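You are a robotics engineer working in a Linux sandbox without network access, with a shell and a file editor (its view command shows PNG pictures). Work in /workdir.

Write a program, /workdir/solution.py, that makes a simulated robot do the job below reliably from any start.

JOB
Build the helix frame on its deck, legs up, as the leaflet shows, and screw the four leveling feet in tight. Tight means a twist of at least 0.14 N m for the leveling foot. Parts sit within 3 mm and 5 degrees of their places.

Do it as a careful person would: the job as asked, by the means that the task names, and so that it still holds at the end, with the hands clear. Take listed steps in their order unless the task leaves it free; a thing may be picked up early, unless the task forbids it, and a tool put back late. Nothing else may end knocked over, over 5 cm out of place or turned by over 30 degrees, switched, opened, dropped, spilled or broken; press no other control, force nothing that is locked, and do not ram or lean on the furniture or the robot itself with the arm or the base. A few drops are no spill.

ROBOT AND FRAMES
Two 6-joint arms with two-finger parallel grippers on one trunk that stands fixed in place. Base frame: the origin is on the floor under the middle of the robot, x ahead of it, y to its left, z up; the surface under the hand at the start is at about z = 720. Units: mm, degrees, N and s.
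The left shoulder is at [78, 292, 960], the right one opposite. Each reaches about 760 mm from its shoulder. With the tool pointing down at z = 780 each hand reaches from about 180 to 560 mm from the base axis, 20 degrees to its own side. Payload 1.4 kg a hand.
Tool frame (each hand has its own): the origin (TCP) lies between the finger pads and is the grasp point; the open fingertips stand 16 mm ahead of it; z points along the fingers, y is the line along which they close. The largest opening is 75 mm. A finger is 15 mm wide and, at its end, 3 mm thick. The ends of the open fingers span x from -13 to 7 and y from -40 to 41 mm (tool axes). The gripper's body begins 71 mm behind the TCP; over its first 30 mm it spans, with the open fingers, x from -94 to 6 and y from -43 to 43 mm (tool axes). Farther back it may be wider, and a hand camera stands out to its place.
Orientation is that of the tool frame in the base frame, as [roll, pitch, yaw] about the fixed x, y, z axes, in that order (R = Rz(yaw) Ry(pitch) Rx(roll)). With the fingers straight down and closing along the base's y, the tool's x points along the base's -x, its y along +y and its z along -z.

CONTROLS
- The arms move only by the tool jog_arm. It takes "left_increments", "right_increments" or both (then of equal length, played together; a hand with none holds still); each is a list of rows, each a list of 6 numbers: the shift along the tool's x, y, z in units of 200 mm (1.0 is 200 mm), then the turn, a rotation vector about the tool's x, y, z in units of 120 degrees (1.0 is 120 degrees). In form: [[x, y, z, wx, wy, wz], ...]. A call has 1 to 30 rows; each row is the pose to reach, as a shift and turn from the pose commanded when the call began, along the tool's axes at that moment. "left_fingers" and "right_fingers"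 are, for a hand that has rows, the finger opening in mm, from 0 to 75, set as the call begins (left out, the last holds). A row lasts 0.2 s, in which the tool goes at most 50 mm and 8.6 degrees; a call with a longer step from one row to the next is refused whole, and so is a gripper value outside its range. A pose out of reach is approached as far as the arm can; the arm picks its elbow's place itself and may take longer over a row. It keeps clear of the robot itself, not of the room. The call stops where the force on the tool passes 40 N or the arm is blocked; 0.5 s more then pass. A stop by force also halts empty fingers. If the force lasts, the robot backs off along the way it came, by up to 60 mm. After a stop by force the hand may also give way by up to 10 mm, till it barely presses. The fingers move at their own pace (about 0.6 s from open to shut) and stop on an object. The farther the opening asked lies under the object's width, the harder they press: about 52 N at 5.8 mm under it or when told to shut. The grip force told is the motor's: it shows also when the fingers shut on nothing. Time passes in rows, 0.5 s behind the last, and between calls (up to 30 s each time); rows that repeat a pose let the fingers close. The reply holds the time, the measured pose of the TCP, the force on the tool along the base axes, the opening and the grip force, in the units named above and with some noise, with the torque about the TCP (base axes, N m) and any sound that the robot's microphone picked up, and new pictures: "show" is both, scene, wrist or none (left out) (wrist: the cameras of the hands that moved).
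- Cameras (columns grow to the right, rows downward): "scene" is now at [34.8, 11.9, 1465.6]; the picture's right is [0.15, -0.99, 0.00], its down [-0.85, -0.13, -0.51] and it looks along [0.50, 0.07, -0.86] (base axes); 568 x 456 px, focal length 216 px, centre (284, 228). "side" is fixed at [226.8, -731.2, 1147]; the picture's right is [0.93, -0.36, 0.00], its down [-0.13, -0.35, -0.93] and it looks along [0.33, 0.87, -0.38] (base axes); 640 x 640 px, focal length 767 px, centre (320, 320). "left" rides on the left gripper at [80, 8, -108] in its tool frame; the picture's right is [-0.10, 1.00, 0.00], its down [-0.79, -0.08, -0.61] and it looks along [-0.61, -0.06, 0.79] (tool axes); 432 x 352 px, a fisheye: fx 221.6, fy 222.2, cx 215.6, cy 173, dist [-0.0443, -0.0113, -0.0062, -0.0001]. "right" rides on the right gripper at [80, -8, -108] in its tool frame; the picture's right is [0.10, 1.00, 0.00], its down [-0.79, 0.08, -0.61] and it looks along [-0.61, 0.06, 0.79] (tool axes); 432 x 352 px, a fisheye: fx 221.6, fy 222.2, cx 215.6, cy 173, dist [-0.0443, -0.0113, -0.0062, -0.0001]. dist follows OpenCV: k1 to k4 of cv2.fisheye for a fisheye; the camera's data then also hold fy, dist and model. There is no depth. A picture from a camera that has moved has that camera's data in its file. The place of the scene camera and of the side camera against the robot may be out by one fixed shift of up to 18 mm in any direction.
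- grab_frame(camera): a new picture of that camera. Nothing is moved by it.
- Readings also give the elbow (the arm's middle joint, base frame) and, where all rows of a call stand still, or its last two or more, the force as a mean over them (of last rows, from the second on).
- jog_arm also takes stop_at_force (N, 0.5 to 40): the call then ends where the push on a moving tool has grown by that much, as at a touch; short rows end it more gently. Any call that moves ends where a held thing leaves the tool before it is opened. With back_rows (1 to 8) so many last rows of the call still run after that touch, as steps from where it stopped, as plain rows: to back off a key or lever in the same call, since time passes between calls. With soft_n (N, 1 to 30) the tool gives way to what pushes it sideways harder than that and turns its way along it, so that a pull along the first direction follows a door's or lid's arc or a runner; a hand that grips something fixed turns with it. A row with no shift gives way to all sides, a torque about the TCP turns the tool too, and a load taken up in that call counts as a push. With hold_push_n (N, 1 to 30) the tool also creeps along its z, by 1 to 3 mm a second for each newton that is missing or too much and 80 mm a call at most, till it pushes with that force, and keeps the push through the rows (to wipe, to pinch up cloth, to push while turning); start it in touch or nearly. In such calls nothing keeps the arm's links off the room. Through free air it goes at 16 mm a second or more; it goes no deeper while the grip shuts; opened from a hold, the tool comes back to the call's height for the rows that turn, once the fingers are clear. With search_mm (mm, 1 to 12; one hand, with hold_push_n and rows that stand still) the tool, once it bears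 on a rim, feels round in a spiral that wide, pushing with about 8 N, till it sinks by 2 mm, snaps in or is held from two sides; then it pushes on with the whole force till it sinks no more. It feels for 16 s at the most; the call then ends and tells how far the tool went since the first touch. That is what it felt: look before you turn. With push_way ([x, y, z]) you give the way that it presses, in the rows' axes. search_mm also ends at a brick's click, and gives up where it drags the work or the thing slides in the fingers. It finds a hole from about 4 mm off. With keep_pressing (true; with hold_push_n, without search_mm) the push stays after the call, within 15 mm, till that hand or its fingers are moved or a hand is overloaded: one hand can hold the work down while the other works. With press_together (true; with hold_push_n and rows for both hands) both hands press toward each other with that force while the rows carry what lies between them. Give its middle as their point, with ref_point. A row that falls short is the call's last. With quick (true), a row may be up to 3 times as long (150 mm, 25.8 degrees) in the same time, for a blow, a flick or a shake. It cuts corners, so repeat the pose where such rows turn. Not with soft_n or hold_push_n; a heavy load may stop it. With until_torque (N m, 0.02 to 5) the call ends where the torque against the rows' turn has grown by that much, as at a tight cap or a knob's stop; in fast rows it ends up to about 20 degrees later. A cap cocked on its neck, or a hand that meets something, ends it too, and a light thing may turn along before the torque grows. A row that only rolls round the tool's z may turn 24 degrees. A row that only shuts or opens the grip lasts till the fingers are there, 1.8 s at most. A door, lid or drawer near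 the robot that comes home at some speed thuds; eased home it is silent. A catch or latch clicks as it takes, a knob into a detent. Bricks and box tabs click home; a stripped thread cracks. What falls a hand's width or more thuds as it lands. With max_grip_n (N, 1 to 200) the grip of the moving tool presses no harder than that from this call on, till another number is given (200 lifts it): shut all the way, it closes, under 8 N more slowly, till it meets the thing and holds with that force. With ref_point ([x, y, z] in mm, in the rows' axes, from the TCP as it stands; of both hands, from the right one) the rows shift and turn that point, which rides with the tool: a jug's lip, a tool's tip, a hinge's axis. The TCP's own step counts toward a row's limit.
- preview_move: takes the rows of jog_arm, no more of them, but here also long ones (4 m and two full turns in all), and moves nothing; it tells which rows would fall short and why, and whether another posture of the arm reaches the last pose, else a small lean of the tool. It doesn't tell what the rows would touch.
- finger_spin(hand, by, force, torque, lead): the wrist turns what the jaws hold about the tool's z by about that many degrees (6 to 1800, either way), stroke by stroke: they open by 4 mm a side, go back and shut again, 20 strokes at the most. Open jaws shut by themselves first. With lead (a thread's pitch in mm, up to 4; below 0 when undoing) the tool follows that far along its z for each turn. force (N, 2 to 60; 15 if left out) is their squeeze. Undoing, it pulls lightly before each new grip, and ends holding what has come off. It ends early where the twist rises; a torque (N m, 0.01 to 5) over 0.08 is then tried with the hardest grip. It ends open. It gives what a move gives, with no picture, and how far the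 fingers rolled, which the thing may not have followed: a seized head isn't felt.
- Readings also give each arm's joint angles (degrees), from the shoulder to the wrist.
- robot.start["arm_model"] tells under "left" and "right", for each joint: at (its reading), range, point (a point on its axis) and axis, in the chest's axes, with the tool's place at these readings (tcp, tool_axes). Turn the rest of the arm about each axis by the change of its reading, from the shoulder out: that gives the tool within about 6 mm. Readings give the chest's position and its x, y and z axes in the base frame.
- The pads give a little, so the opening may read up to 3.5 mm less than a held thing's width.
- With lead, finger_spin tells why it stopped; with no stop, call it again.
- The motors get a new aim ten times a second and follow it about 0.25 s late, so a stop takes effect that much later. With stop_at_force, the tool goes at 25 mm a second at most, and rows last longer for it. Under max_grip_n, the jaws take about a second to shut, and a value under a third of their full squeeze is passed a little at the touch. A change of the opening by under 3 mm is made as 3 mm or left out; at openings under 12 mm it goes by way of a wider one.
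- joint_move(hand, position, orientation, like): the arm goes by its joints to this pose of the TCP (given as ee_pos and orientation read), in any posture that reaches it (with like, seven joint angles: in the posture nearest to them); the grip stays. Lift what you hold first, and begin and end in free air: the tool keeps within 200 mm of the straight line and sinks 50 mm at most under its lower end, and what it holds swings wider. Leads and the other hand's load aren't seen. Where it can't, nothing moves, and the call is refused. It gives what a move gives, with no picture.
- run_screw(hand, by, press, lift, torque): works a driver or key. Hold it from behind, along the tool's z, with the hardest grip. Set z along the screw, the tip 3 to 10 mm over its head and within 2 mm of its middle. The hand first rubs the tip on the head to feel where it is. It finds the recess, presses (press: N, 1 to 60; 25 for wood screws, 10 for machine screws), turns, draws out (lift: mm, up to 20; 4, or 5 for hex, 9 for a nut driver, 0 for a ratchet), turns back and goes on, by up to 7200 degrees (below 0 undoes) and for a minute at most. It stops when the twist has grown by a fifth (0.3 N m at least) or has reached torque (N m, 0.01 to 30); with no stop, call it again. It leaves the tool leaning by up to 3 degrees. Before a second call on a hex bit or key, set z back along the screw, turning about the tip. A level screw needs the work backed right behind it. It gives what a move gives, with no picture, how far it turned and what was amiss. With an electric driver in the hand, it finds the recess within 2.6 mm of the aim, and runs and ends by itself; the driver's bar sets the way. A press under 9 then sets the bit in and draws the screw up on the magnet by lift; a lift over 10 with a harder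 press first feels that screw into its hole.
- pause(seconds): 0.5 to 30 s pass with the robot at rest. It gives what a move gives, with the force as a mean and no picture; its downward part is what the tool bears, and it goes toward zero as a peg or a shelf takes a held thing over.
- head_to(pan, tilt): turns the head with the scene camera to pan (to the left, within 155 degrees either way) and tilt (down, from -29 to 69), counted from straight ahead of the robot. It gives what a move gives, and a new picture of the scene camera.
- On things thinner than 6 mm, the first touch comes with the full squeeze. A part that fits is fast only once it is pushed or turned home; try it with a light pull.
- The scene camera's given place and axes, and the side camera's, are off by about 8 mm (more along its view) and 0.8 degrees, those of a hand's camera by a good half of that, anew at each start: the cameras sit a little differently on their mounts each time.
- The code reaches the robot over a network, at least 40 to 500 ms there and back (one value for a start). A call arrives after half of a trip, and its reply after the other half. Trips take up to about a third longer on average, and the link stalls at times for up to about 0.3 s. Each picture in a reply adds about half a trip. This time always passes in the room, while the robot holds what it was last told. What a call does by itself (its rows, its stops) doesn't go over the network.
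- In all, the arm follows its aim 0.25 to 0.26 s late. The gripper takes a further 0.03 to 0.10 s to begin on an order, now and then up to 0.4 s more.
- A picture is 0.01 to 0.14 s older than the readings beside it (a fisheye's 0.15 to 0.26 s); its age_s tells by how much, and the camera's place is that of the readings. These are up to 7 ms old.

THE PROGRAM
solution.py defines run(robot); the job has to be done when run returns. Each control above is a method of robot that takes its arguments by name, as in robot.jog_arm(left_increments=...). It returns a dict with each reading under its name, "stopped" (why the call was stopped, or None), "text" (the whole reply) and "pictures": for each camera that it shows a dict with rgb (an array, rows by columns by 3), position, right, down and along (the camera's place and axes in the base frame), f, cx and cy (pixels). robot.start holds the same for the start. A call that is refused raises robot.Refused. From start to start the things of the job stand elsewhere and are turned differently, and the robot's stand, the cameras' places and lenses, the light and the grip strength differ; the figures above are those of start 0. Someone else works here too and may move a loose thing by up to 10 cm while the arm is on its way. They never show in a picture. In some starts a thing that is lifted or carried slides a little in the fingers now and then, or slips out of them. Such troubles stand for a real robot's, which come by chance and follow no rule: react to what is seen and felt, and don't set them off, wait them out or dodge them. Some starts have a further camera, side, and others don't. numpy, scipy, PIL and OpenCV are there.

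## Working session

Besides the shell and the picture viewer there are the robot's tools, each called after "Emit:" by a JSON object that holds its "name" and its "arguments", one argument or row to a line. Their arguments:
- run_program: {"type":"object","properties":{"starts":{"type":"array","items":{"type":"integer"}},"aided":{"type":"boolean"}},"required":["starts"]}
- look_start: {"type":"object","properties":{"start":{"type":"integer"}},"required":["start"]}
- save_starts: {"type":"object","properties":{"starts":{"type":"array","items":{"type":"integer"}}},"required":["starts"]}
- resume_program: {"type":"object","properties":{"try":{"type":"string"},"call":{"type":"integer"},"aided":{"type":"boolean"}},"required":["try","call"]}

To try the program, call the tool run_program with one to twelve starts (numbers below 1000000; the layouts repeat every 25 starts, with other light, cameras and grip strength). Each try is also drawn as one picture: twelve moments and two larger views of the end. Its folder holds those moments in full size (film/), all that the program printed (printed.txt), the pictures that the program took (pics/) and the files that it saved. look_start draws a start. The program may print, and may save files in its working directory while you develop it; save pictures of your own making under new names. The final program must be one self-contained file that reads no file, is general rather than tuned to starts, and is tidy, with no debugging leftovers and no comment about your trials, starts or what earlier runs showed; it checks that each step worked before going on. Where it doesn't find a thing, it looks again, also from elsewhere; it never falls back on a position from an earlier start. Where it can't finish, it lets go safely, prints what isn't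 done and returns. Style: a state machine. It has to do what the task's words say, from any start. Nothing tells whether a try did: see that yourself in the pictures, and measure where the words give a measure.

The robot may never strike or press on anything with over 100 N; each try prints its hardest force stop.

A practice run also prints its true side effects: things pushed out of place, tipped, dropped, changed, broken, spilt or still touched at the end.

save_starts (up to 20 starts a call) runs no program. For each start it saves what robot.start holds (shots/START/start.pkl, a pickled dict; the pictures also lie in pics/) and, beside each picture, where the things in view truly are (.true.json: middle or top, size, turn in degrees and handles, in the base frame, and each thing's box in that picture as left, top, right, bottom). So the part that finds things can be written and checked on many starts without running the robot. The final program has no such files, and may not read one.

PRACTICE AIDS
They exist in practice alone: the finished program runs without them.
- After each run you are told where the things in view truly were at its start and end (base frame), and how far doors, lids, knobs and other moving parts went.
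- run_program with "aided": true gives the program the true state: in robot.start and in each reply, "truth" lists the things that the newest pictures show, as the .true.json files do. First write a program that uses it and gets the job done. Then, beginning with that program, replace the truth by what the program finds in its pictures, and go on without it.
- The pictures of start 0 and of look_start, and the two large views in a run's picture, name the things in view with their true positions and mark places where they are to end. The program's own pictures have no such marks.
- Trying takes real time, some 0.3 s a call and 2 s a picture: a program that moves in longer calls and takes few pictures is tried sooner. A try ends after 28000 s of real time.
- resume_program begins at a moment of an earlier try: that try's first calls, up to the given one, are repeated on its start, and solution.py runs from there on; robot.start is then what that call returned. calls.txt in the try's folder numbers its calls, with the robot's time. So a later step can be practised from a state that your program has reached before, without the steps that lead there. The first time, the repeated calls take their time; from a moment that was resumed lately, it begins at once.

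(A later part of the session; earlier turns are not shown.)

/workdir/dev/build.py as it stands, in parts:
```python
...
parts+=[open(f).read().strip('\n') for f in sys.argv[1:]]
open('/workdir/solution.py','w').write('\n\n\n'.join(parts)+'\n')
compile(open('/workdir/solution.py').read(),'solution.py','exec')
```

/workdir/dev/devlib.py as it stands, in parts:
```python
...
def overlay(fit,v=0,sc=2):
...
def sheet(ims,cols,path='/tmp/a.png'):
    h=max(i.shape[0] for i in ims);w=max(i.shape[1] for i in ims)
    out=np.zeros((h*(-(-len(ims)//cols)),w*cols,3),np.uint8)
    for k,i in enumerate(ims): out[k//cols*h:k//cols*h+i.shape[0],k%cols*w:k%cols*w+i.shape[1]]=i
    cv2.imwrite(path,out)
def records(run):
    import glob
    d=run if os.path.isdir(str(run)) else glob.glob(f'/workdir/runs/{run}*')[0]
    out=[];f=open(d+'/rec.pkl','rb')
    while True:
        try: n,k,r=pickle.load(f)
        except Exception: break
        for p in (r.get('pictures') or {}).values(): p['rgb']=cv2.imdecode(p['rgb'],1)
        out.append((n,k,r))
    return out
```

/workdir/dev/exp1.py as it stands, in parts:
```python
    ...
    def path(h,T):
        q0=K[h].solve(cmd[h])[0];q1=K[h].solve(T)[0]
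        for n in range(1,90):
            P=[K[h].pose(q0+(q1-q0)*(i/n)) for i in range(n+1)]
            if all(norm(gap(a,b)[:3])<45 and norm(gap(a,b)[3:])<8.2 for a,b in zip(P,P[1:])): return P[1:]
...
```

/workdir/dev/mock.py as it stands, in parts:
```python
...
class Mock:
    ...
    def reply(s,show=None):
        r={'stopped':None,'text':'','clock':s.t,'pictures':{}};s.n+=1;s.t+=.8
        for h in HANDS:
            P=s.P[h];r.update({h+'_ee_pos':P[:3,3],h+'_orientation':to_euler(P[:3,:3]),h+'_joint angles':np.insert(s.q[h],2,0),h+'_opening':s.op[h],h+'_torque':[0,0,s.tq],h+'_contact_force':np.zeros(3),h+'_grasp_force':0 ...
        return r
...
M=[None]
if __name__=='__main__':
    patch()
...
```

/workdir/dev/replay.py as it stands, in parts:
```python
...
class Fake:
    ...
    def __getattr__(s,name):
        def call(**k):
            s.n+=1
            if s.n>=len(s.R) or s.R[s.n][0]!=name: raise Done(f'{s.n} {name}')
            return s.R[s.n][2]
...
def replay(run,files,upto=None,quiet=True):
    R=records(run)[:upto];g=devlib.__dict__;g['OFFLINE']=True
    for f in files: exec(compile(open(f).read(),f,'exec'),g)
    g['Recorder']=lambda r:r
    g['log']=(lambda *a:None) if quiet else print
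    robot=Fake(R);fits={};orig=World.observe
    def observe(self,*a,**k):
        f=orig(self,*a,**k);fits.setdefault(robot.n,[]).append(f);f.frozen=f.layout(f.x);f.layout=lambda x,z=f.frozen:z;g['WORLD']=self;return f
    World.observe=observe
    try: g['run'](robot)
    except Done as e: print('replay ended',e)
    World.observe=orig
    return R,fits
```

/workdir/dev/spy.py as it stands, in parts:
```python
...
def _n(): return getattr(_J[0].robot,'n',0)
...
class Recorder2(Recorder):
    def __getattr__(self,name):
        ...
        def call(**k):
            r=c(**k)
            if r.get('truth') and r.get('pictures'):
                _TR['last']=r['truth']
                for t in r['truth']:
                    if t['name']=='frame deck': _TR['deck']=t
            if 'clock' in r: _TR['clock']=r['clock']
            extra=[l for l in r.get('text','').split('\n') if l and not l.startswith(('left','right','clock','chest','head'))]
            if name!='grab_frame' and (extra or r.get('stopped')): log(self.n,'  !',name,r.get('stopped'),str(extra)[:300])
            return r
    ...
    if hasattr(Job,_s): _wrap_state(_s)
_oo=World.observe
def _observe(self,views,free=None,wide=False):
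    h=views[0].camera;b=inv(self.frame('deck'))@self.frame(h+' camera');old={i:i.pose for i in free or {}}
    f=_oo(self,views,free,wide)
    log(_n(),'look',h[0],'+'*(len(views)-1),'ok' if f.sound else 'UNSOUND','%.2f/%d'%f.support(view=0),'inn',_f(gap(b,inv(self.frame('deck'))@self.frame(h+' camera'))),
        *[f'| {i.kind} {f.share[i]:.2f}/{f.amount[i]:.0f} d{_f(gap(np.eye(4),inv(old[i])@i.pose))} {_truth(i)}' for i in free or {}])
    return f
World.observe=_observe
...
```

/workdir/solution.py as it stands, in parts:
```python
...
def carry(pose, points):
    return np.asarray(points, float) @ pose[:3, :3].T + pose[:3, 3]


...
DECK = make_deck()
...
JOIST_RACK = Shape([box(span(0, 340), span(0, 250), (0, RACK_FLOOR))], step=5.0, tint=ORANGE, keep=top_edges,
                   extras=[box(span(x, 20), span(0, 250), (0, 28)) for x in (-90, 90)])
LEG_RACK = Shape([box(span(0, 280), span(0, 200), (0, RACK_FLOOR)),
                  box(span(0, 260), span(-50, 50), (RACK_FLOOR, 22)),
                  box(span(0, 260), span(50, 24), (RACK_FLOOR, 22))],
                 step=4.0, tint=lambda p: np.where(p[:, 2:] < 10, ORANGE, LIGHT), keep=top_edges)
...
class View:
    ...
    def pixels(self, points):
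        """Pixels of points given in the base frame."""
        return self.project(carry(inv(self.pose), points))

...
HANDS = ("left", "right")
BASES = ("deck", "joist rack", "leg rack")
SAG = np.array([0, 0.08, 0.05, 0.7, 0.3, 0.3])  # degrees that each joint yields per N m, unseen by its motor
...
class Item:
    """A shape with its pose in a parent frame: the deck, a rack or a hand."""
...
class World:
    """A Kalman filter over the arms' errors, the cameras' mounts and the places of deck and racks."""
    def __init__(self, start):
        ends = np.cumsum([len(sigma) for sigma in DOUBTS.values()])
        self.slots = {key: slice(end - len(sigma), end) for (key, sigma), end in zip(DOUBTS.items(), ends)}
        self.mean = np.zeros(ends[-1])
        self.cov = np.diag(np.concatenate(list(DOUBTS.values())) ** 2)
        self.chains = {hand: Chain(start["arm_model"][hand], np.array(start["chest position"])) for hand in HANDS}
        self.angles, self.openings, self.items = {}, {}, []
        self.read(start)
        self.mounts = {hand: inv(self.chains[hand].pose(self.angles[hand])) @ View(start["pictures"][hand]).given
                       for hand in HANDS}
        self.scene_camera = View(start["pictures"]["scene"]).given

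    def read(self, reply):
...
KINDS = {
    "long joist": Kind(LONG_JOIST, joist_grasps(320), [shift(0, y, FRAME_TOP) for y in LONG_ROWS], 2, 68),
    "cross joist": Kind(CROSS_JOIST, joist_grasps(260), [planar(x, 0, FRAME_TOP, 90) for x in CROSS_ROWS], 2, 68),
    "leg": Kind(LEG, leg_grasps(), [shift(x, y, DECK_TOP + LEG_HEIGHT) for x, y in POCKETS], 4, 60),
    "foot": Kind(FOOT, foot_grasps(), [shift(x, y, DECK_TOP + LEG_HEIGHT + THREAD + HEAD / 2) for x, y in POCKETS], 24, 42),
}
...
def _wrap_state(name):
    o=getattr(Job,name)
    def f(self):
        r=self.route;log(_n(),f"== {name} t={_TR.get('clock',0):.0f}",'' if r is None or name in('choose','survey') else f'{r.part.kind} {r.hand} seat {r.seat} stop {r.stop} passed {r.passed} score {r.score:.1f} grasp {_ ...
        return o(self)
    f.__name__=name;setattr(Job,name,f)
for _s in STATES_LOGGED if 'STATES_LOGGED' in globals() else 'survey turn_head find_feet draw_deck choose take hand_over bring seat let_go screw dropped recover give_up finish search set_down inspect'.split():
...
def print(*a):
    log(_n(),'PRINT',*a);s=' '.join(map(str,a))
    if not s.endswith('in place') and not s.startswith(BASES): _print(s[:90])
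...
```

```bash
cd /workdir/runs/013_start0; ls; ls pics | head -5; du -sh .; df -h /workdir | tail -1; cd ../013_start6;  grep -v "fit_foot" log.txt | cut -c1-200 | awk '/take t=.* leg/{f=1} f' | head -60
```

```text
calls.txt
film
film.png
log.txt
pics
printed.txt
rec.pkl
solution.py
000_left.json
000_left.png
000_right.json
000_right.png
000_scene.json
68M	.
/dev/vda        252G  2.5G   79G   4% /
108 == take t=294 leg right seat 2 stop 2 passed False score 13.6 grasp [-0.0 -0.7 -0.7 0.0 4.9 -19.9]
110 look r  ok 0.82/490 inn [-1.5 1.1 -0.6 0.4 0.0 -0.3] | leg 0.88/64 d[-0.2 -0.3 0.0 -0.2 -0.2 0.1] T est-true [-0.7 -1.3 0.0] z776 tilt 0/0
111 look r  ok 0.80/378 inn [-1.1 -0.6 0.9 -0.1 -0.1 -0.1] | leg 0.81/32 d[-0.1 -0.0 -0.0 -0.1 0.2 0.0] T est-true [-1.0 -1.3 0.0] z776 tilt 0/0
113   clasp True 23.3 err [-0.4 0.3 0.4 0.0 -0.1 -0.0]
114 == bring t=315 
116 look r + ok 0.87/335 inn [-0.4 1.5 -4.9 0.2 0.7 0.2] | leg 0.31/6 d[0.0 0.0 0.0 0.0 0.0 0.0] T est-true [0.8 -0.4 -1.7] z839 tilt 1/1
116 == seat t=319 
117 look r  ok 0.88/374 inn [-0.7 -0.5 -1.4 -0.1 0.1 -0.0] | leg 0.74/22 d[0.0 0.1 -0.0 0.1 -0.0 -0.0] T est-true [0.0 -0.0 -1.5] z827 tilt 0/0
117   misfit [-4.8 3.2 46.5] F [-0.1 0.0 0.2]
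118   misfit [-3.5 3.5 33.9] F [-0.8 0.6 -0.1]
119   misfit [0.5 0.7 23.1] F [-0.2 -2.5 -1.6]
121 look r  ok 0.90/428 inn [-1.1 -0.6 -1.9 -0.2 0.1 0.2]
121   misfit [0.1 -0.2 -2.2] F [-1.0 -0.5 1.5]
121 == let_go t=333 
124 look r  ok 0.93/443 inn [-0.5 -0.0 -1.8 -0.0 0.0 0.1] | leg 0.83/20 d[0.0 0.0 -0.0 -0.0 0.5 -0.0] T est-true [1.0 -1.9 0.0] z779 tilt 0/0
124   misfit [-0.8 -0.0 0.0] F 
124 PRINT leg 3 is in place
124 == choose t=339 
124 == take t=339 leg right seat 3 stop 3 passed False score 15.4 grasp [0.3 0.0 -1.0 -3.2 0.0 -17.7]
125 look r  ok 0.89/415 inn [-0.9 -0.5 1.0 -0.3 -0.0 -0.1] | leg 0.59/38 d[-0.3 0.1 -0.0 0.1 -0.0 -0.1] T est-true [-0.4 -1.0 -0.0] z776 tilt 0/0
126 look r  ok 0.84/369 inn [0.2 0.1 0.3 -0.1 0.0 0.1] | leg 0.45/33 d[-0.7 -0.1 -0.1 -0.3 0.0 -0.1] T est-true [-1.5 -1.2 -0.1] z776 tilt 0/0
128   clasp True 23.1 err [-0.5 -0.6 -1.8 0.0 0.1 -0.2]
129 == bring t=358 
131 look r + ok 0.89/597 inn [-0.9 -1.2 -2.7 -0.3 0.3 -0.4] | leg 0.61/26 d[0.5 0.0 2.9 0.0 0.0 -0.0] T est-true [1.6 0.5 3.3] z843 tilt 1/1
131 == seat t=363 
132 look r  ok 0.88/577 inn [0.7 1.2 -1.0 -0.1 0.1 0.0] | leg 0.68/29 d[-0.1 0.0 -0.0 0.0 0.1 -0.0] T est-true [1.3 0.7 2.8] z826 tilt 0/0
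132   misfit [-2.0 -1.3 49.8] F [-1.5 -4.4 -0.9]
133   misfit [-1.8 -2.5 36.6] F [0.3 -0.1 -0.2]
134   misfit [-0.4 -4.0 36.0] F [-0.2 -0.4 -0.5]
135   misfit [-2.0 -3.4 36.2] F [-1.5 -2.7 0.1]
136 look r  ok 0.87/525 inn [-0.4 0.3 -0.8 -0.3 0.2 0.1]
136   misfit [-2.9 -3.6 35.1] F [-1.5 -2.7 0.1]
137 PRINT the leg didn't go home
137 == bring t=387 
139 look r + ok 0.87/567 inn [-0.2 -0.1 -1.3 -0.2 0.2 -0.2] | leg 0.64/27 d[0.1 0.0 0.1 0.0 -0.0 -0.0] T est-true [0.8 0.1 3.0] z833 tilt 0/0
139 == seat t=388 
140 look r  ok 0.86/562 inn [-0.1 1.0 -0.4 0.1 0.2 -0.0] | leg 0.65/28 d[-0.1 0.0 -0.0 0.0 0.1 -0.0] T est-true [1.2 -1.0 2.4] z826 tilt 0/0
140   misfit [-2.7 -1.1 49.4] F [1.3 1.1 0.0]
141   misfit [-1.3 -3.9 35.2] F [-0.1 -1.3 0.7]
142   misfit [0.4 -1.5 35.1] F [-1.7 -3.3 2.6]
143   misfit [0.3 -2.6 35.0] F [-0.3 -0.8 4.1]
144   misfit [0.2 -2.9 35.0] F [-1.2 -2.8 2.9]
145 look r  ok 0.86/521 inn [0.1 -0.5 -0.4 -0.4 0.0 0.1]
145   misfit [0.2 -4.3 34.4] F [-1.2 -2.8 2.9]
146 PRINT the leg didn't go home
146 == bring t=415 
148 look r + ok 0.85/554 inn [0.1 0.8 -1.3 -0.1 0.1 -0.0] | leg 0.65/28 d[0.3 -0.0 -0.2 0.0 -0.0 -0.0] T est-true [1.0 -0.1 2.1] z833 tilt 1/1
148 == seat t=416 
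149 look r  ok 0.85/555 inn [-0.1 0.5 -0.2 0.0 0.1 -0.1] | leg 0.67/29 d[-0.0 -0.0 -0.0 0.0 0.1 -0.0] T est-true [1.3 -0.7 2.2] z826 tilt 1/0
149   misfit [-3.5 -1.2 49.2] F [-0.9 -1.7 -0.3]
150   misfit [-1.9 -3.7 35.4] F [0.6 0.7 0.2]
151   misfit [0.2 1.5 24.3] F [-1.9 -2.6 -0.3]
153 look r  ok 0.85/331 inn [0.9 -0.3 -1.4 -0.0 0.0 -0.1]
153   misfit [1.4 -0.8 2.4] F [-2.4 -4.9 1.3]
153 == let_go t=431 
156 look r  ok 0.89/712 inn [-0.8 0.6 -2.0 -0.2 0.2 0.2] | leg 0.84/54 d[0.2 -0.5 0.1 -0.2 -0.2 0.3] T est-true [1.8 -0.1 0.1] z779 tilt 0/0
156   misfit [0.5 -0.8 0.1] F 
156 PRINT leg 4 is in place
156 == choose t=437 
156 == take t=437 leg right seat 0 stop 0 passed False score 16.3 grasp [0.0 0.0 -1.0 -2.0 0.0 -17.0]
```

```bash
cd /workdir/dev; cat > rp.py <<'E'
"""replays a run with its own solution.py and stores the state before every observe in RUN/obs.pkl;
   load(run) gives (R, obs); state(R,o) rebuilds a World of the present source for one of them."""
from devlib import *
import copy
class Done(Exception): pass
class Fake:
    class Refused(Exception): pass
    def __init__(s,R): s.R=R;s.start=R[0][2];s.n=0
    def __getattr__(s,name):
        def call(**k):
            s.n+=1
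            if s.n>=len(s.R) or s.R[s.n][0]!=name: raise Done(f'{s.n} {name}')
            return dict(s.R[s.n][2])
        return call
def rundir(run): return run if os.path.isdir(str(run)) else glob.glob(f'/workdir/runs/{run}')[0]
def make(run):
    d=rundir(run);R=records(d);g={'OFFLINE':True,'__name__':'sol'};exec(compile(open(d+'/solution.py').read(),'sol','exec'),g)
    g['log']=lambda *a:None;g['_print']=lambda *a:None;robot=Fake(R);obs=[];W=g['World'];oo=W.observe;ov=W.view
    def view(self,reply,camera):
        v=ov(self,reply,camera);v.call=next(i for i in range(robot.n,-1,-1) if camera in (R[i][2].get('pictures') or {}) and R[i][2]['pictures'][camera] is reply['pictures'][camera]);return v
    def observe(self,views,free=None,wide=False):
        obs.append(dict(n=robot.n,mean=self.mean.copy(),cov=self.cov.copy(),angles=dict(self.angles),openings=dict(self.openings),wide=wide,
            items=[(i.kind,i.parent,i.pose.copy(),i.seat,i.lost) for i in self.items],views=[(v.camera,v.call) for v in views],
            free={self.items.index(i):s for i,s in (free or {}).items()},scene=self.scene_camera))
        return oo(self,views,free,wide)
    W.observe=observe;W.view=view
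    try: g['run'](robot)
    except Done as e: print('replay ended',e)
    pickle.dump(obs,open(d+'/obs.pkl','wb'))
def load(run):
    d=rundir(run)
    if not os.path.exists(d+'/obs.pkl'): make(run)
    return records(d),pickle.load(open(d+'/obs.pkl','rb'))
def state(R,o):
    W=World(R[0][2]);W.mean,W.cov,W.angles,W.openings,W.scene_camera=o['mean'].copy(),o['cov'].copy(),dict(o['angles']),dict(o['openings']),o['scene']
    for k,p,pose,seat,lost in o['items']:
        sh=DECK if k=='deck' else {'joist rack':JOIST_RACK,'leg rack':LEG_RACK}[p] if k=='rack' else KINDS[k].shape
        it=Item(k,sh,p,pose.copy());it.seat,it.lost=seat,lost;W.items.append(it)
    return W,[W.view(R[c][2],cam) for cam,c in o['views']],{W.items[i]:s for i,s in o['free'].items()}
def redo(R,o):
    W,V,F=state(R,o);old=W.observe(V,F,o['wide']);return W,old,F
def show(run,calls,sc=2,cols=3,crop=None):
    R,O=load(run);ims=[]
    for n in calls:
        o=next(o for o in O if o['n']==n);W,V,F=state(R,o)
        keep={i:i.pose for i in F};fit=W.observe(V,F,o['wide'])
        for i,p in keep.items(): i.pose=p
        im=overlay(fit,0,sc)
        if crop and F:
            i=list(F)[0];c=(V[0].pixels(carry(W.pose(i),(0,0,-25 if i.kind=='leg' else 0)))*sc).astype(int);im=cv2.getRectSubPix(im,(crop,crop),(float(c[0]),float(c[1])))
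        cv2.putText(im,str(n),(5,20),0,.7,(0,255,255),2);ims.append(im)
    sheet(ims,cols)
if __name__=='__main__':
    for r in sys.argv[1:]: make(r)
E
(python3 rp.py 013_start0 & python3 rp.py 013_start6; wait; python3 rp.py 013_start11); python3 -c "
from rp import *
show('013_start0',[124,125,130,141,168,171],3,3,460)"
```

```text
replay ended 136 jog_arm
replay ended 164 joint_moveTraceback (most recent call last):
  File "<string>", line 3, in <module>
    show('013_start0',[124,125,130,141,168,171],3,3,460)
    ~~~~^^^^^^^^^^^^^^^^^^^^^^^^^^^^^^^^^^^^^^^^^^^^^^^^
  File "/workdir/dev/rp.py", line 45, in show
    o=next(o for o in O if o['n']==n);W,V,F=state(R,o)
StopIteration
```

View /tmp/a.png

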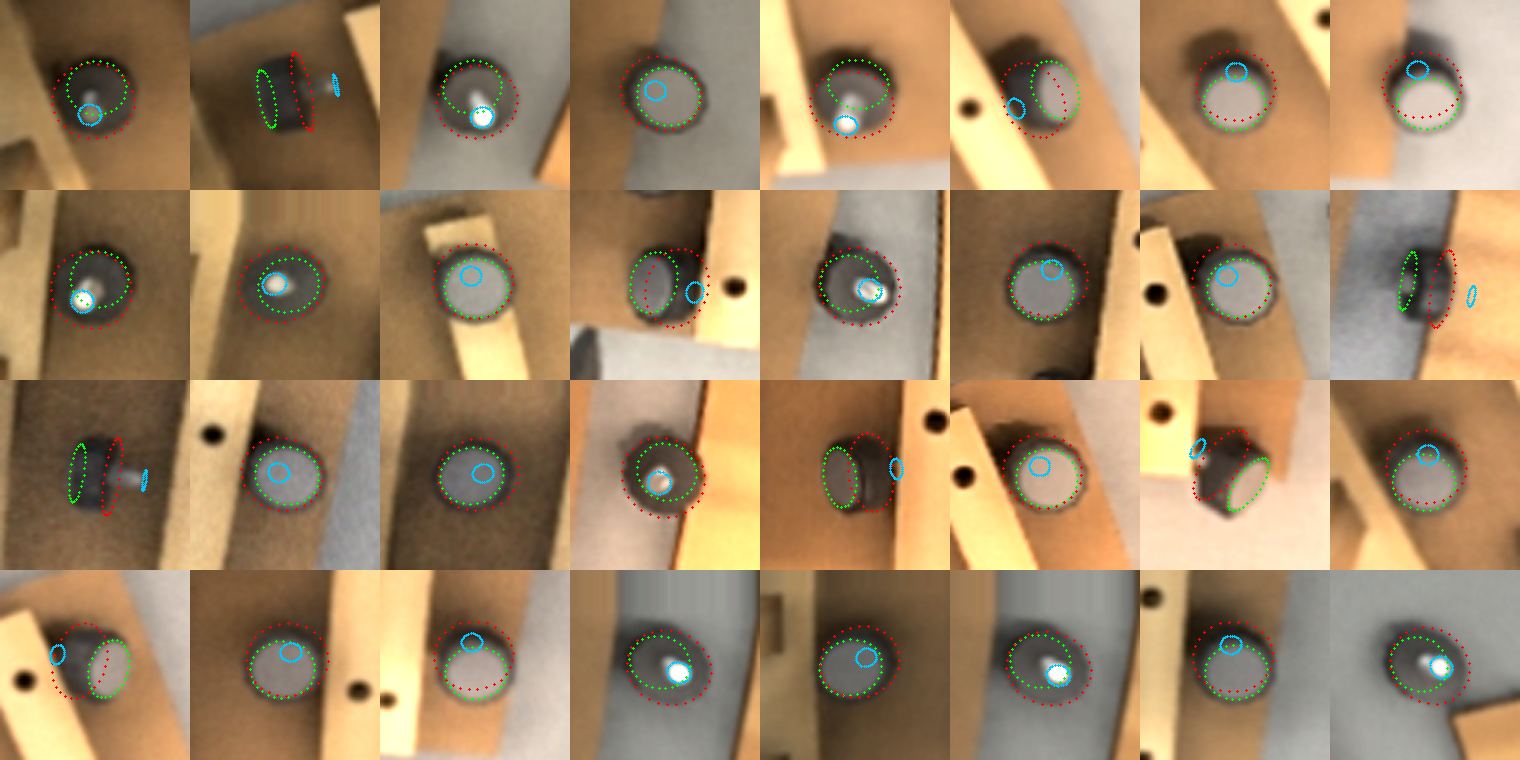

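```bash
cd /workdir/dev; python3 - <<'E'
s=open('spy.py').read()
s=s.replace("""    f=_oo(self,views,free,wide)
""","""    if _OBS:
        _pk.dump(dict(n=_n(),mean=self.mean,cov=self.cov.astype(np.float32),angles=self.angles,openings=self.openings,wide=wide,items=[(i.kind,i.parent,i.pose,i.seat,i.lost) for i in self.items],
            views=[(v.camera,v.call) for v in views],free={self.items.index(i):s for i,s in (free or {}).items()},scene=self.scene_camera),_OBS);_OBS.flush()
    f=_oo(self,views,free,wide)
""")
s=s.replace("_oo=World.observe\n","""_oo=World.observe
_OBS=None if globals().get('OFFLINE') else open('obs.stream','wb')
_ov=World.view
def _view(self,reply,camera):
    v=_ov(self,reply,camera);v.call=reply['pictures'][camera].get('call',0);return v
World.view=_view
""")
s=s.replace("            if 'clock' in r:","            for p in (r.get('pictures') or {}).values(): p['call']=self.n\n            if 'clock' in r:")
open('spy.py','w').write(s)
s=open('rp.py').read()
s=s.replace("""    if not os.path.exists(d+'/obs.pkl')""","""    if os.path.exists(d+'/obs.stream'):
        O=[];f=open(d+'/obs.stream','rb')
        while True:
            try: O.append(pickle.load(f));O[-1]['cov']=O[-1]['cov'].astype(float)
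            except Exception: return records(d),O
    if not os.path.exists(d+'/obs.pkl')""")
s=s.replace("def show(run,calls,sc=2,cols=3,crop=None):\n    R,O=load(run);ims=[]\n    for n in calls:\n","load=functools.lru_cache(None)(load)\ndef show(pairs,sc=2,cols=3,crop=None):\n    ims=[]\n    for run,n in [(r,n) for r,ns in pairs for n in ns]:\n        R,O=load(run)\n")
open('rp.py','w').write(s)
E
python3 -c "
from rp import *
show([('013_start0',[124,125,130]),('013_start6',[125,126,131,116,124,156])],3,3,420)"
```

```text
Traceback (most recent call last):
  File "<string>", line 3, in <module>
    show([('013_start0',[124,125,130]),('013_start6',[125,126,131,116,124,156])],3,3,420)
    ~~~~^^^^^^^^^^^^^^^^^^^^^^^^^^^^^^^^^^^^^^^^^^^^^^^^^^^^^^^^^^^^^^^^^^^^^^^^^^^^^^^^^
  File "/workdir/dev/rp.py", line 52, in show
    o=next(o for o in O if o['n']==n);W,V,F=state(R,o)
StopIteration
```

View /tmp/a.png

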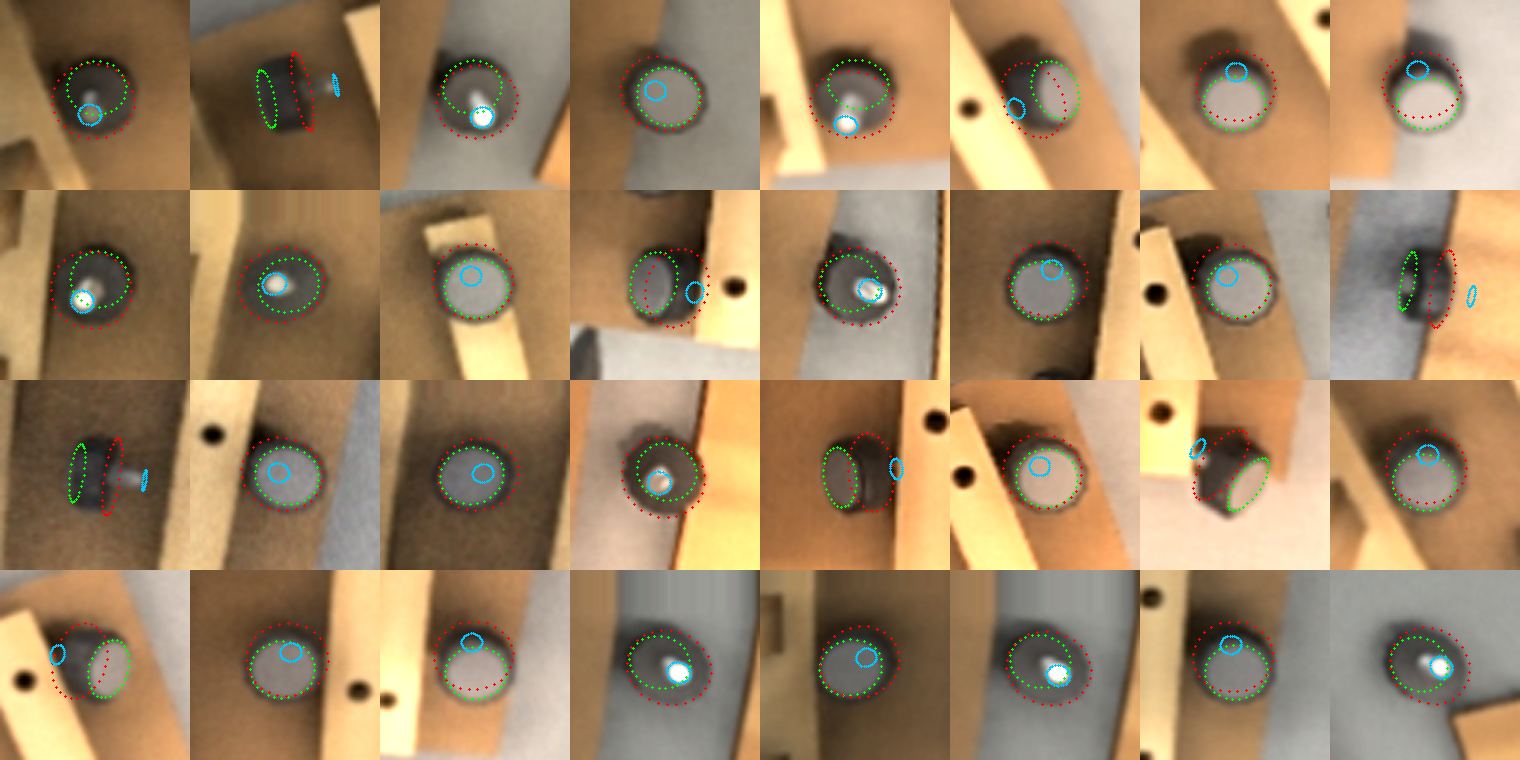

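```bash
cd /workdir/dev; rm /tmp/a.png; python3 -c "
from rp import *
for r in ('013_start0','013_start6','013_start11'):
    R,O=load(r);print(r,len(R),[o['n'] for o in O][-30:])"
```

```text
013_start0 254 [109, 113, 114, 119, 122, 124, 125, 130, 131, 132, 137, 140, 141, 143, 144, 145, 147, 148, 149, 150, 151, 152, 154, 155, 156, 158, 159, 160, 161, 162]
013_start6 515 [59, 62, 63, 64, 68, 69, 74, 77, 78, 79, 84, 85, 90, 93, 94, 95, 99, 100, 105, 108, 110, 111, 116, 117, 121, 124, 125, 126, 131, 132]
013_start11 167 [77, 80, 81, 82, 87, 88, 90, 94, 97, 98, 99, 105, 106, 113, 114, 118, 123, 124, 128, 133, 135, 136, 140, 145, 146, 150, 155, 156, 160, 165]
```

```bash
cd /workdir/dev; python3 -c "
from rp import *
show([('013_start0',[124,125,130,141,140]),('013_start6',[125,126,131,116])],3,3,400)" && echo ok
```

```text
ok
```

View /tmp/a.png

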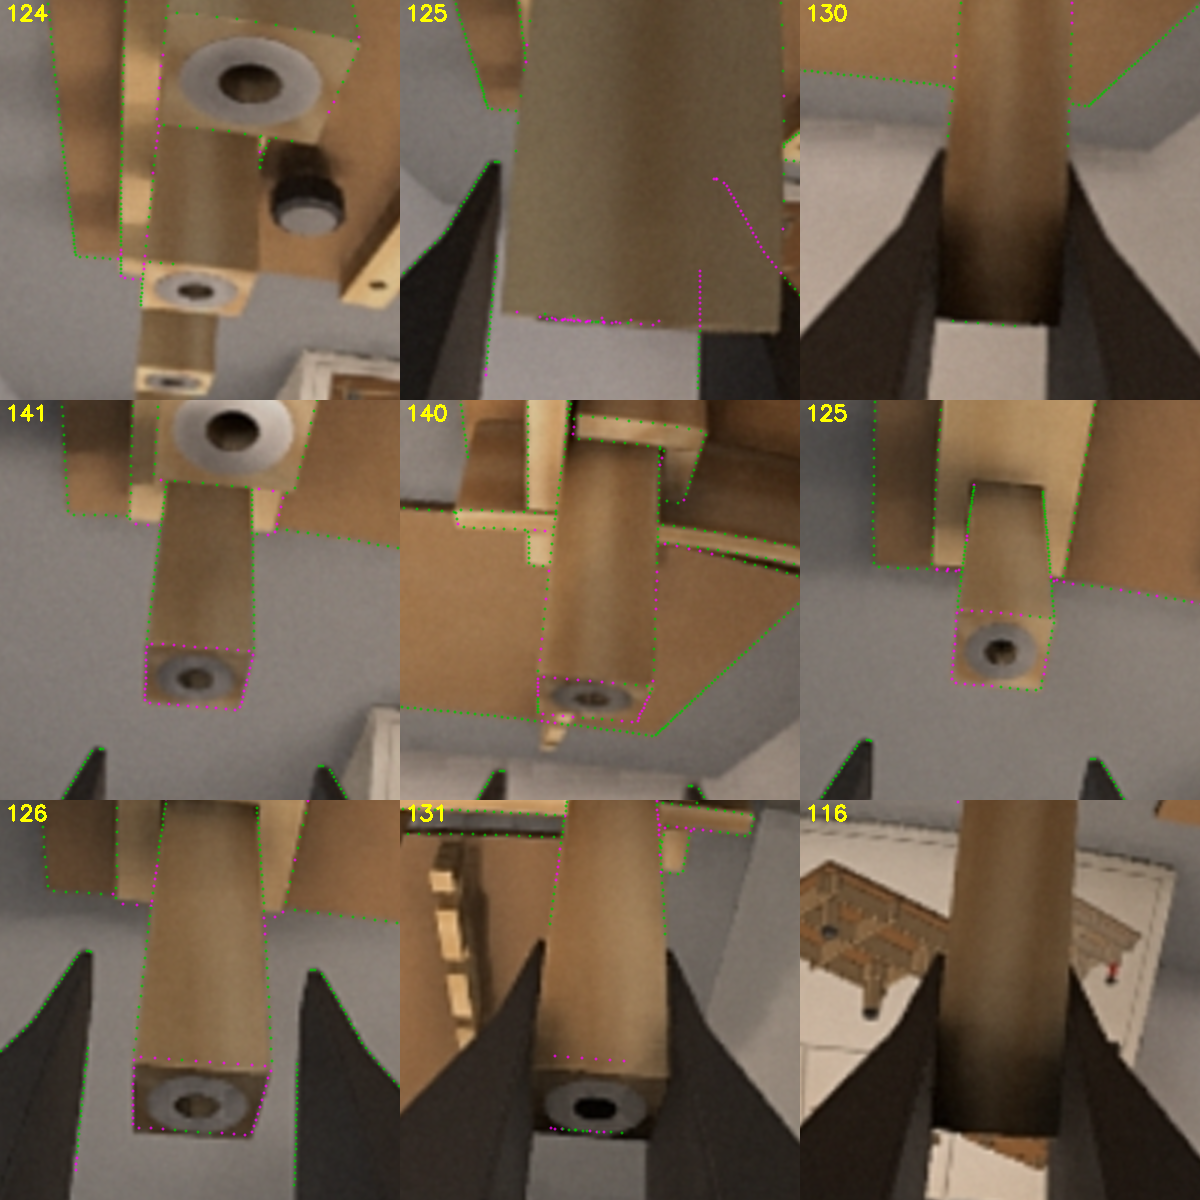

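```bash
cd /workdir/runs/013_start6;  awk '/take t=.* foot/{f=1} f' log.txt | awk '/== survey/{s=1} /== choose/{s=0} !s' | sed -e 's/ inn \[[^]]*\]//' | cut -c1-170 | head -150
```

```text
322 == take t=869 foot right seat 3 stop 3 passed False score 15.3 grasp [0.0 0.0 -1.0 -0.4 -1.4 11.0]
323 look r  ok 0.91/443
    fit_foot 1 1.38 [-0.0 -0.0 1.0 325.1 -293.9 744.8]
    fit_foot 3 1.33 [-0.0 0.0 1.0 325.2 -294.6 744.9]
323   foot moved [0.7 0.1 0.1 -1.3 -1.2 -0.0] T est-true [-1.7 0.1 -0.1] z739 tilt 0/2
324 look r  ok 0.85/351
325   clasp True 28.3 err [0.8 -0.3 -0.5 -0.0 0.0 0.1]
326 == bring t=886 
327 look r  ok 0.89/868 | leg 0.75/41 d[-0.1 -0.1 0.0 0.2 0.2 -0.0] T est-true [1.7 -0.4 0.1] z779 tilt 0/0
    fit_foot 1 1.00 [-0.0 0.0 1.0 268.0 125.9 883.2]
327   foot moved [1.1 -0.9 -1.3 -0.7 -0.3 -0.0] T est-true [2.1 -0.7 -1.8] z879 tilt 0/1
327 == seat t=890 
328 look r  ok 0.90/818 | leg 0.62/28 d[-0.1 -0.2 0.0 0.1 0.1 0.1] T est-true [1.8 -0.6 0.1] z779 tilt 0/0
    fit_foot 1 1.04 [0.0 0.0 1.0 263.8 127.5 857.3]
328   foot moved [0.2 0.2 -0.1 -0.1 -0.0 0.0] T est-true [1.7 -1.2 -2.7] z854 tilt 1/0
328   misfit [-0.8 2.2 16.5] F [-2.3 -3.6 -1.1]
329   misfit [-0.4 0.9 -1.4] F [-1.2 -4.3 -2.2]
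331 look r  ok 0.91/774
331   misfit [-0.3 -1.7 -2.8] F [-1.5 -3.4 2.0]
331 == let_go t=900 
334 look r  ok 0.90/907
    fit_foot 1 1.40 [-0.0 -0.0 1.0 264.8 128.4 840.5]
334   foot moved [-0.5 0.0 -0.3 0.1 -0.0 0.0] T est-true [1.4 -0.5 -0.5] z835 tilt 0/0
334   misfit [0.1 0.5 -0.3] F 
334 == screw t=906 
  stroke left 0 75.0 -160.0
336 look l  ok 0.91/952 | leg 0.52/12 d[0.4 1.3 -0.0 0.1 -0.1 -0.2] T est-true [0.4 -0.1 0.1] z779 tilt 0/0
338 look l  ok 0.89/871 | leg 0.57/20 d[0.2 0.2 0.0 0.0 -0.0 0.1] T est-true [0.2 0.1 0.1] z779 tilt 0/0
340   torque 0.01 lag6 -0.4 F [0.0 -0.8 1.5] 28.1
341   torque 0.05 lag6 -0.4 F [1.3 -2.1 -0.6] 28.1
343 look l  ok 0.89/866 | leg 0.47/17 d[-0.2 0.0 0.0 -0.1 0.1 -0.1] T est-true [0.3 0.9 0.1] z779 tilt 0/0
345   torque 0.07 lag6 -0.6 F [-1.9 1.5 0.1] 28.3
346   torque 0.05 lag6 -0.5 F [-1.1 -0.4 -0.1] 28.3
348 look l  ok 0.88/861 | leg 0.46/17 d[-0.2 0.0 -0.0 -0.1 0.1 -0.1] T est-true [-0.7 0.6 0.1] z779 tilt 0/0
350   torque 0.06 lag6 -0.6 F [-0.1 0.6 0.6] 28.3
351   torque 0.05 lag6 -0.7 F [1.1 -1.8 -0.1] 28.3
353 look l  ok 0.89/864 | leg 0.54/19 d[-0.1 0.0 0.0 -0.1 0.1 -0.1] T est-true [-0.7 0.5 0.1] z779 tilt 0/0
355   torque 0.06 lag6 -0.8 F [0.0 2.3 0.4] 28.3
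356   torque 0.09 lag6 -0.6 F [0.4 -1.1 0.0] 28.3
358 look l  ok 0.89/863 | leg 0.54/20 d[-0.1 0.0 -0.0 -0.0 0.0 -0.1] T est-true [-0.7 0.4 0.1] z779 tilt 0/0
360   torque 0.06 lag6 -0.6 F [-1.7 2.2 -0.8] 28.3
361   torque 0.06 lag6 -0.6 F [0.6 -1.3 -0.2] 28.3
363 look l  ok 0.89/866 | leg 0.63/22 d[-0.1 -0.0 -0.0 0.0 -0.0 -0.1] T est-true [-0.7 0.3 0.1] z779 tilt 0/0
365   torque 0.05 lag6 -0.7 F [0.4 -0.1 0.2] 28.3
366   torque 0.07 lag6 -0.6 F [1.9 -1.3 0.4] 28.3
368 look l  ok 0.88/854 | leg 0.50/18 d[-0.1 0.0 0.0 0.0 0.0 -0.1] T est-true [0.3 0.2 0.1] z779 tilt 0/0
370   torque 0.12 lag6 -1.0 F [0.5 1.9 1.1] 26.9
371   ! jog_arm stopped in row 6 (left hand): the held thing left the tool; the commanded pose is now the measured one ['stopped in row 6 (left hand): the held thing left
371   torque 0.03 lag6 0.0 F [-0.2 1.0 -0.2] 0.8
373 look l  ok 0.86/832 | leg 0.51/19 d[0.1 -0.0 0.0 0.0 -0.0 0.1] T est-true [0.3 -0.7 0.1] z779 tilt 0/0
376   ! jog_arm stopped in row 9 (left hand): the held thing left the tool; the commanded pose is now the measured one ['stopped in row 9 (left hand): the held thing left
376   torque 0.01 lag6 0.0 F [-1.0 -0.2 0.2] 0.0
377   torque 0.03 lag6 -0.7 F [-0.8 1.8 2.0] 0.0
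379 look l  ok 0.85/892 | leg 0.65/30 d[0.0 -0.3 0.0 0.1 -0.0 -0.0] T est-true [-0.3 -1.7 0.1] z779 tilt 1/0
382   torque 0.37 lag6 -2.4 F [1.1 0.5 2.7] 28.3
384 look l  ok 0.87/971 | leg 0.51/17 d[0.6 -0.1 0.0 -0.0 -0.1 -0.1] T est-true [-0.1 -1.1 0.1] z779 tilt 0/0
387   torque 0.04 lag6 -0.4 F [0.4 -1.1 0.5] 27.7
388   torque 0.21 lag6 -1.3 F [-0.6 0.5 0.5] 27.7
389   torque 0.38 lag6 -2.5 F [-1.9 1.3 -0.1] 27.7
390   torque 0.59 lag6 -3.5 F [-1.4 1.0 0.4] 27.7
392 look l  ok 0.81/264
    fit_foot 1 0.00 
392   misfit [0.0 0.0 -5.0] F 
392 PRINT foot 4 is in place
392 == choose t=1068 
392 == take t=1068 foot right seat 0 stop 0 passed False score 16.3 grasp [0.0 0.0 -1.0 -0.8 -1.3 11.0]
395 look r  ok 0.91/337
    fit_foot 1 1.35 [0.0 -0.0 1.0 478.8 -205.2 744.8]
    fit_foot 3 1.33 [0.0 0.0 1.0 479.1 -205.2 744.8]
395   foot moved [0.0 -0.1 -0.0 -1.3 1.4 -0.0] T est-true [-2.8 -3.6 -0.2] z739 tilt 0/1
396 look r  ok 0.79/239
399 PRINT the fingers missed the foot
399 == choose t=1088 
399 == take t=1088 foot right seat 0 stop 0 passed False score 16.3 grasp [0.0 0.0 -1.0 -0.8 -1.3 11.0]
400 look r  ok 0.95/310
    fit_foot 1 1.28 [0.0 -0.0 1.0 478.8 -204.8 744.8]
    fit_foot 3 1.30 [0.0 -0.0 1.0 479.0 -205.0 744.8]
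400   foot moved [-0.1 0.2 -0.0 1.2 0.1 -0.0] T est-true [-2.9 -3.3 -0.2] z739 tilt 0/1
401 look r  ok 0.80/235
404 PRINT the fingers missed the foot
404 == choose t=1102 
404 == take t=1102 foot right seat 0 stop 0 passed False score 16.3 grasp [0.0 0.0 -1.0 -0.8 -1.3 11.0]
405 look r  ok 0.90/247
    fit_foot 1 1.29 [0.0 0.0 1.0 479.0 -204.9 744.7]
    fit_foot 3 1.30 [0.0 -0.0 1.0 478.8 -205.4 744.8]
405   foot moved [-0.2 -0.5 -0.0 0.0 -0.1 -0.0] T est-true [-3.1 -3.7 -0.2] z739 tilt 0/1
406 look r  ok 0.82/233
409 PRINT the fingers missed the foot
409 == choose t=1117 
409 == take t=1117 foot right seat 0 stop 0 passed False score 16.3 grasp [0.0 0.0 -1.0 -0.8 -1.3 11.0]
410 look r  ok 0.94/230
    fit_foot 1 1.31 [0.0 -0.0 1.0 478.8 -205.0 744.8]
    fit_foot 3 1.30 [0.0 0.0 1.0 478.9 -205.1 744.8]
410   foot moved [0.1 0.3 0.0 -1.0 0.2 0.0] T est-true [-3.0 -3.5 -0.2] z739 tilt 0/1
411 look r  ok 0.77/221
414 PRINT the fingers missed the foot
414 == choose t=1131 
414 == take t=1131 foot right seat 0 stop 0 passed False score 16.3 grasp [0.0 0.0 -1.0 -0.8 -1.3 11.0]
415 look r  ok 0.93/295
    fit_foot 1 1.16 [-0.6 0.4 0.7 473.4 -202.5 741.6]
    fit_foot 3 0.94 [-0.0 -0.0 1.0 479.0 -205.2 744.8]
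415   foot moved [0.0 -0.1 -0.0 0.7 -1.0 0.0] T est-true [-1.9 -3.6 1.8] z737 tilt 48/0
416 look r  ok 0.81/229
419 PRINT the fingers missed the foot
419 == choose t=1146 
419 == take t=1146 foot right seat 0 stop 0 passed False score 16.3 grasp [0.0 0.0 -1.0 -0.8 -1.3 11.0]
420 look r  ok 0.96/301
    fit_foot 1 1.17 [-0.6 0.4 0.7 474.6 -203.5 741.8]
    fit_foot 3 0.85 [-0.6 0.4 0.7 474.5 -202.7 741.5]
420   foot moved [-4.4 2.4 -3.3 -26.5 -39.9 -0.2] T est-true [-3.6 -3.5 0.5] z737 tilt 48/48
420 == choose t=1148 
420 == take t=1148 foot right seat 0 stop 0 passed False score 12.7 grasp [-0.4 0.4 -0.9 3.0 -3.0 10.3]
421 look r  ok 0.88/468
    fit_foot 1 1.36 [-0.6 0.5 0.7 474.2 -201.8 741.6]
    fit_foot 3 1.18 [-0.6 0.4 0.7 474.8 -202.7 741.2]
421   foot moved [0.2 -0.0 -0.3 -1.6 -0.4 -1.2] T est-true [-1.5 -2.6 0.3] z737 tilt 48/49
422 look r  ok 0.69/301
424   clasp True 28.1 err [2.1 -2.3 -2.7 -0.4 0.2 -0.2]
425 == bring t=1168 
426 look r  ok 0.96/556 | leg 0.00/0 d[0.0 0.0 0.0 0.0 0.0 0.0] T est-true [-0.1 -0.7 0.1] z779 tilt 0/0
    fit_foot 1 1.17 [0.0 -0.1 1.0 440.8 -113.1 882.1]
426   foot moved [0.3 -0.5 -0.5 1.7 1.0 0.0] T est-true [-0.9 0.4 0.1] z876 tilt 3/3
426 == seat t=1175 
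427 look r  ok 0.97/383 | leg 0.00/0 d[0.0 0.0 0.0 0.0 0.0 0.0] T est-true [-0.1 -0.7 0.1] z779 tilt 0/0
    fit_foot 1 1.11 [0.0 0.0 1.0 440.3 -113.9 856.5]
427   foot moved [-0.1 0.1 -0.0 0.0 -0.0 -0.0] T est-true [-1.4 0.3 0.5] z850 tilt 6/0
427   misfit [-0.9 -0.8 15.8] F [1.0 1.3 0.7]
428   misfit [-2.1 -4.0 7.0] F [-0.1 -0.6 1.1]
429   misfit [-3.2 -3.1 7.0] F [-2.0 -2.2 1.6]
430   misfit [-0.6 -5.8 7.4] F [-2.0 -2.8 1.7]
431 look r  ok 0.94/415
431   misfit [0.4 -6.7 7.3] F [-2.0 -2.8 1.7]
432 PRINT the foot didn't go home
432 == bring t=1199 
434 look r  UNSOUND 0.00/0 | leg 0.00/0 d[0.0 0.0 0.0 0.0 0.0 0.0] T est-true [-1.1 0.3 0.1] z779 tilt 0/0
    fit_foot 1 1.16 [-0.0 0.0 1.0 440.9 -113.1 890.1]
434   foot moved [0.0 0.2 1.0 -0.5 0.2 -0.0] T est-true [-0.2 -1.5 -0.9] z885 tilt 6/1
434 PRINT the deck is not where it was
444 == choose t=1232 
444 == take t=1232 foot right seat 0 stop 0 passed False score 16.3 grasp [0.0 0.0 -1.0 -0.8 -1.3 11.0]
445 look r  ok 0.89/535
    fit_foot 1 1.35 [-0.0 0.0 1.0 317.4 -200.0 744.8]
    fit_foot 3 1.31 [0.0 -0.0 1.0 317.5 -199.6 744.8]
445   foot moved [-0.6 0.3 -0.2 -4.5 3.4 0.0] T est-true [-0.5 -0.8 -0.2] z739 tilt 0/1
446 look r  ok 0.82/281
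448   clasp True 28.1 err [1.3 -1.1 -0.8 -0.2 -0.1 -0.0]
449 == bring t=1252 
450 look r  ok 0.89/815 | leg 0.81/35 d[-0.3 -0.1 0.0 0.1 0.1 0.2] T est-true [-1.1 -0.1 0.1] z779 tilt 0/0
    fit_foot 1 1.05 [-0.0 -0.0 1.0 438.6 -111.2 883.0]
450   foot moved [0.5 -1.9 -2.9 1.4 0.8 0.0] T est-true [0.1 -2.8 -4.0] z881 tilt 2/2
```

```bash
cd /workdir/dev; cat > pv.py <<'E'
"""python3 pv.py RUN calls... [-s scale] [-c cols]: raw pictures of those calls"""
from devlib import *
a=sys.argv[1:];sc=1.;cols=4
if '-s' in a: i=a.index('-s');sc=float(a[i+1]);del a[i:i+2]
if '-c' in a: i=a.index('-c');cols=int(a[i+1]);del a[i:i+2]
if os.path.exists('/tmp/a.png'): os.remove('/tmp/a.png')
ims=[]
for x in a:
    if 'start' in x: R=records('/workdir/runs/'+x);continue
    for c,p in R[int(x)][2]['pictures'].items():
        im=cv2.resize(p['rgb'][:,:,::-1],None,fx=sc,fy=sc,interpolation=cv2.INTER_CUBIC).copy();cv2.putText(im,x+c[0],(5,20),0,.7,(0,255,255),2);ims.append(im)
sheet(ims,cols)
E
python3 pv.py 013_start6 338 368 373 384 395 396 426 427 434 392 328 431 -s 0.9
```

```text
(no output)
```

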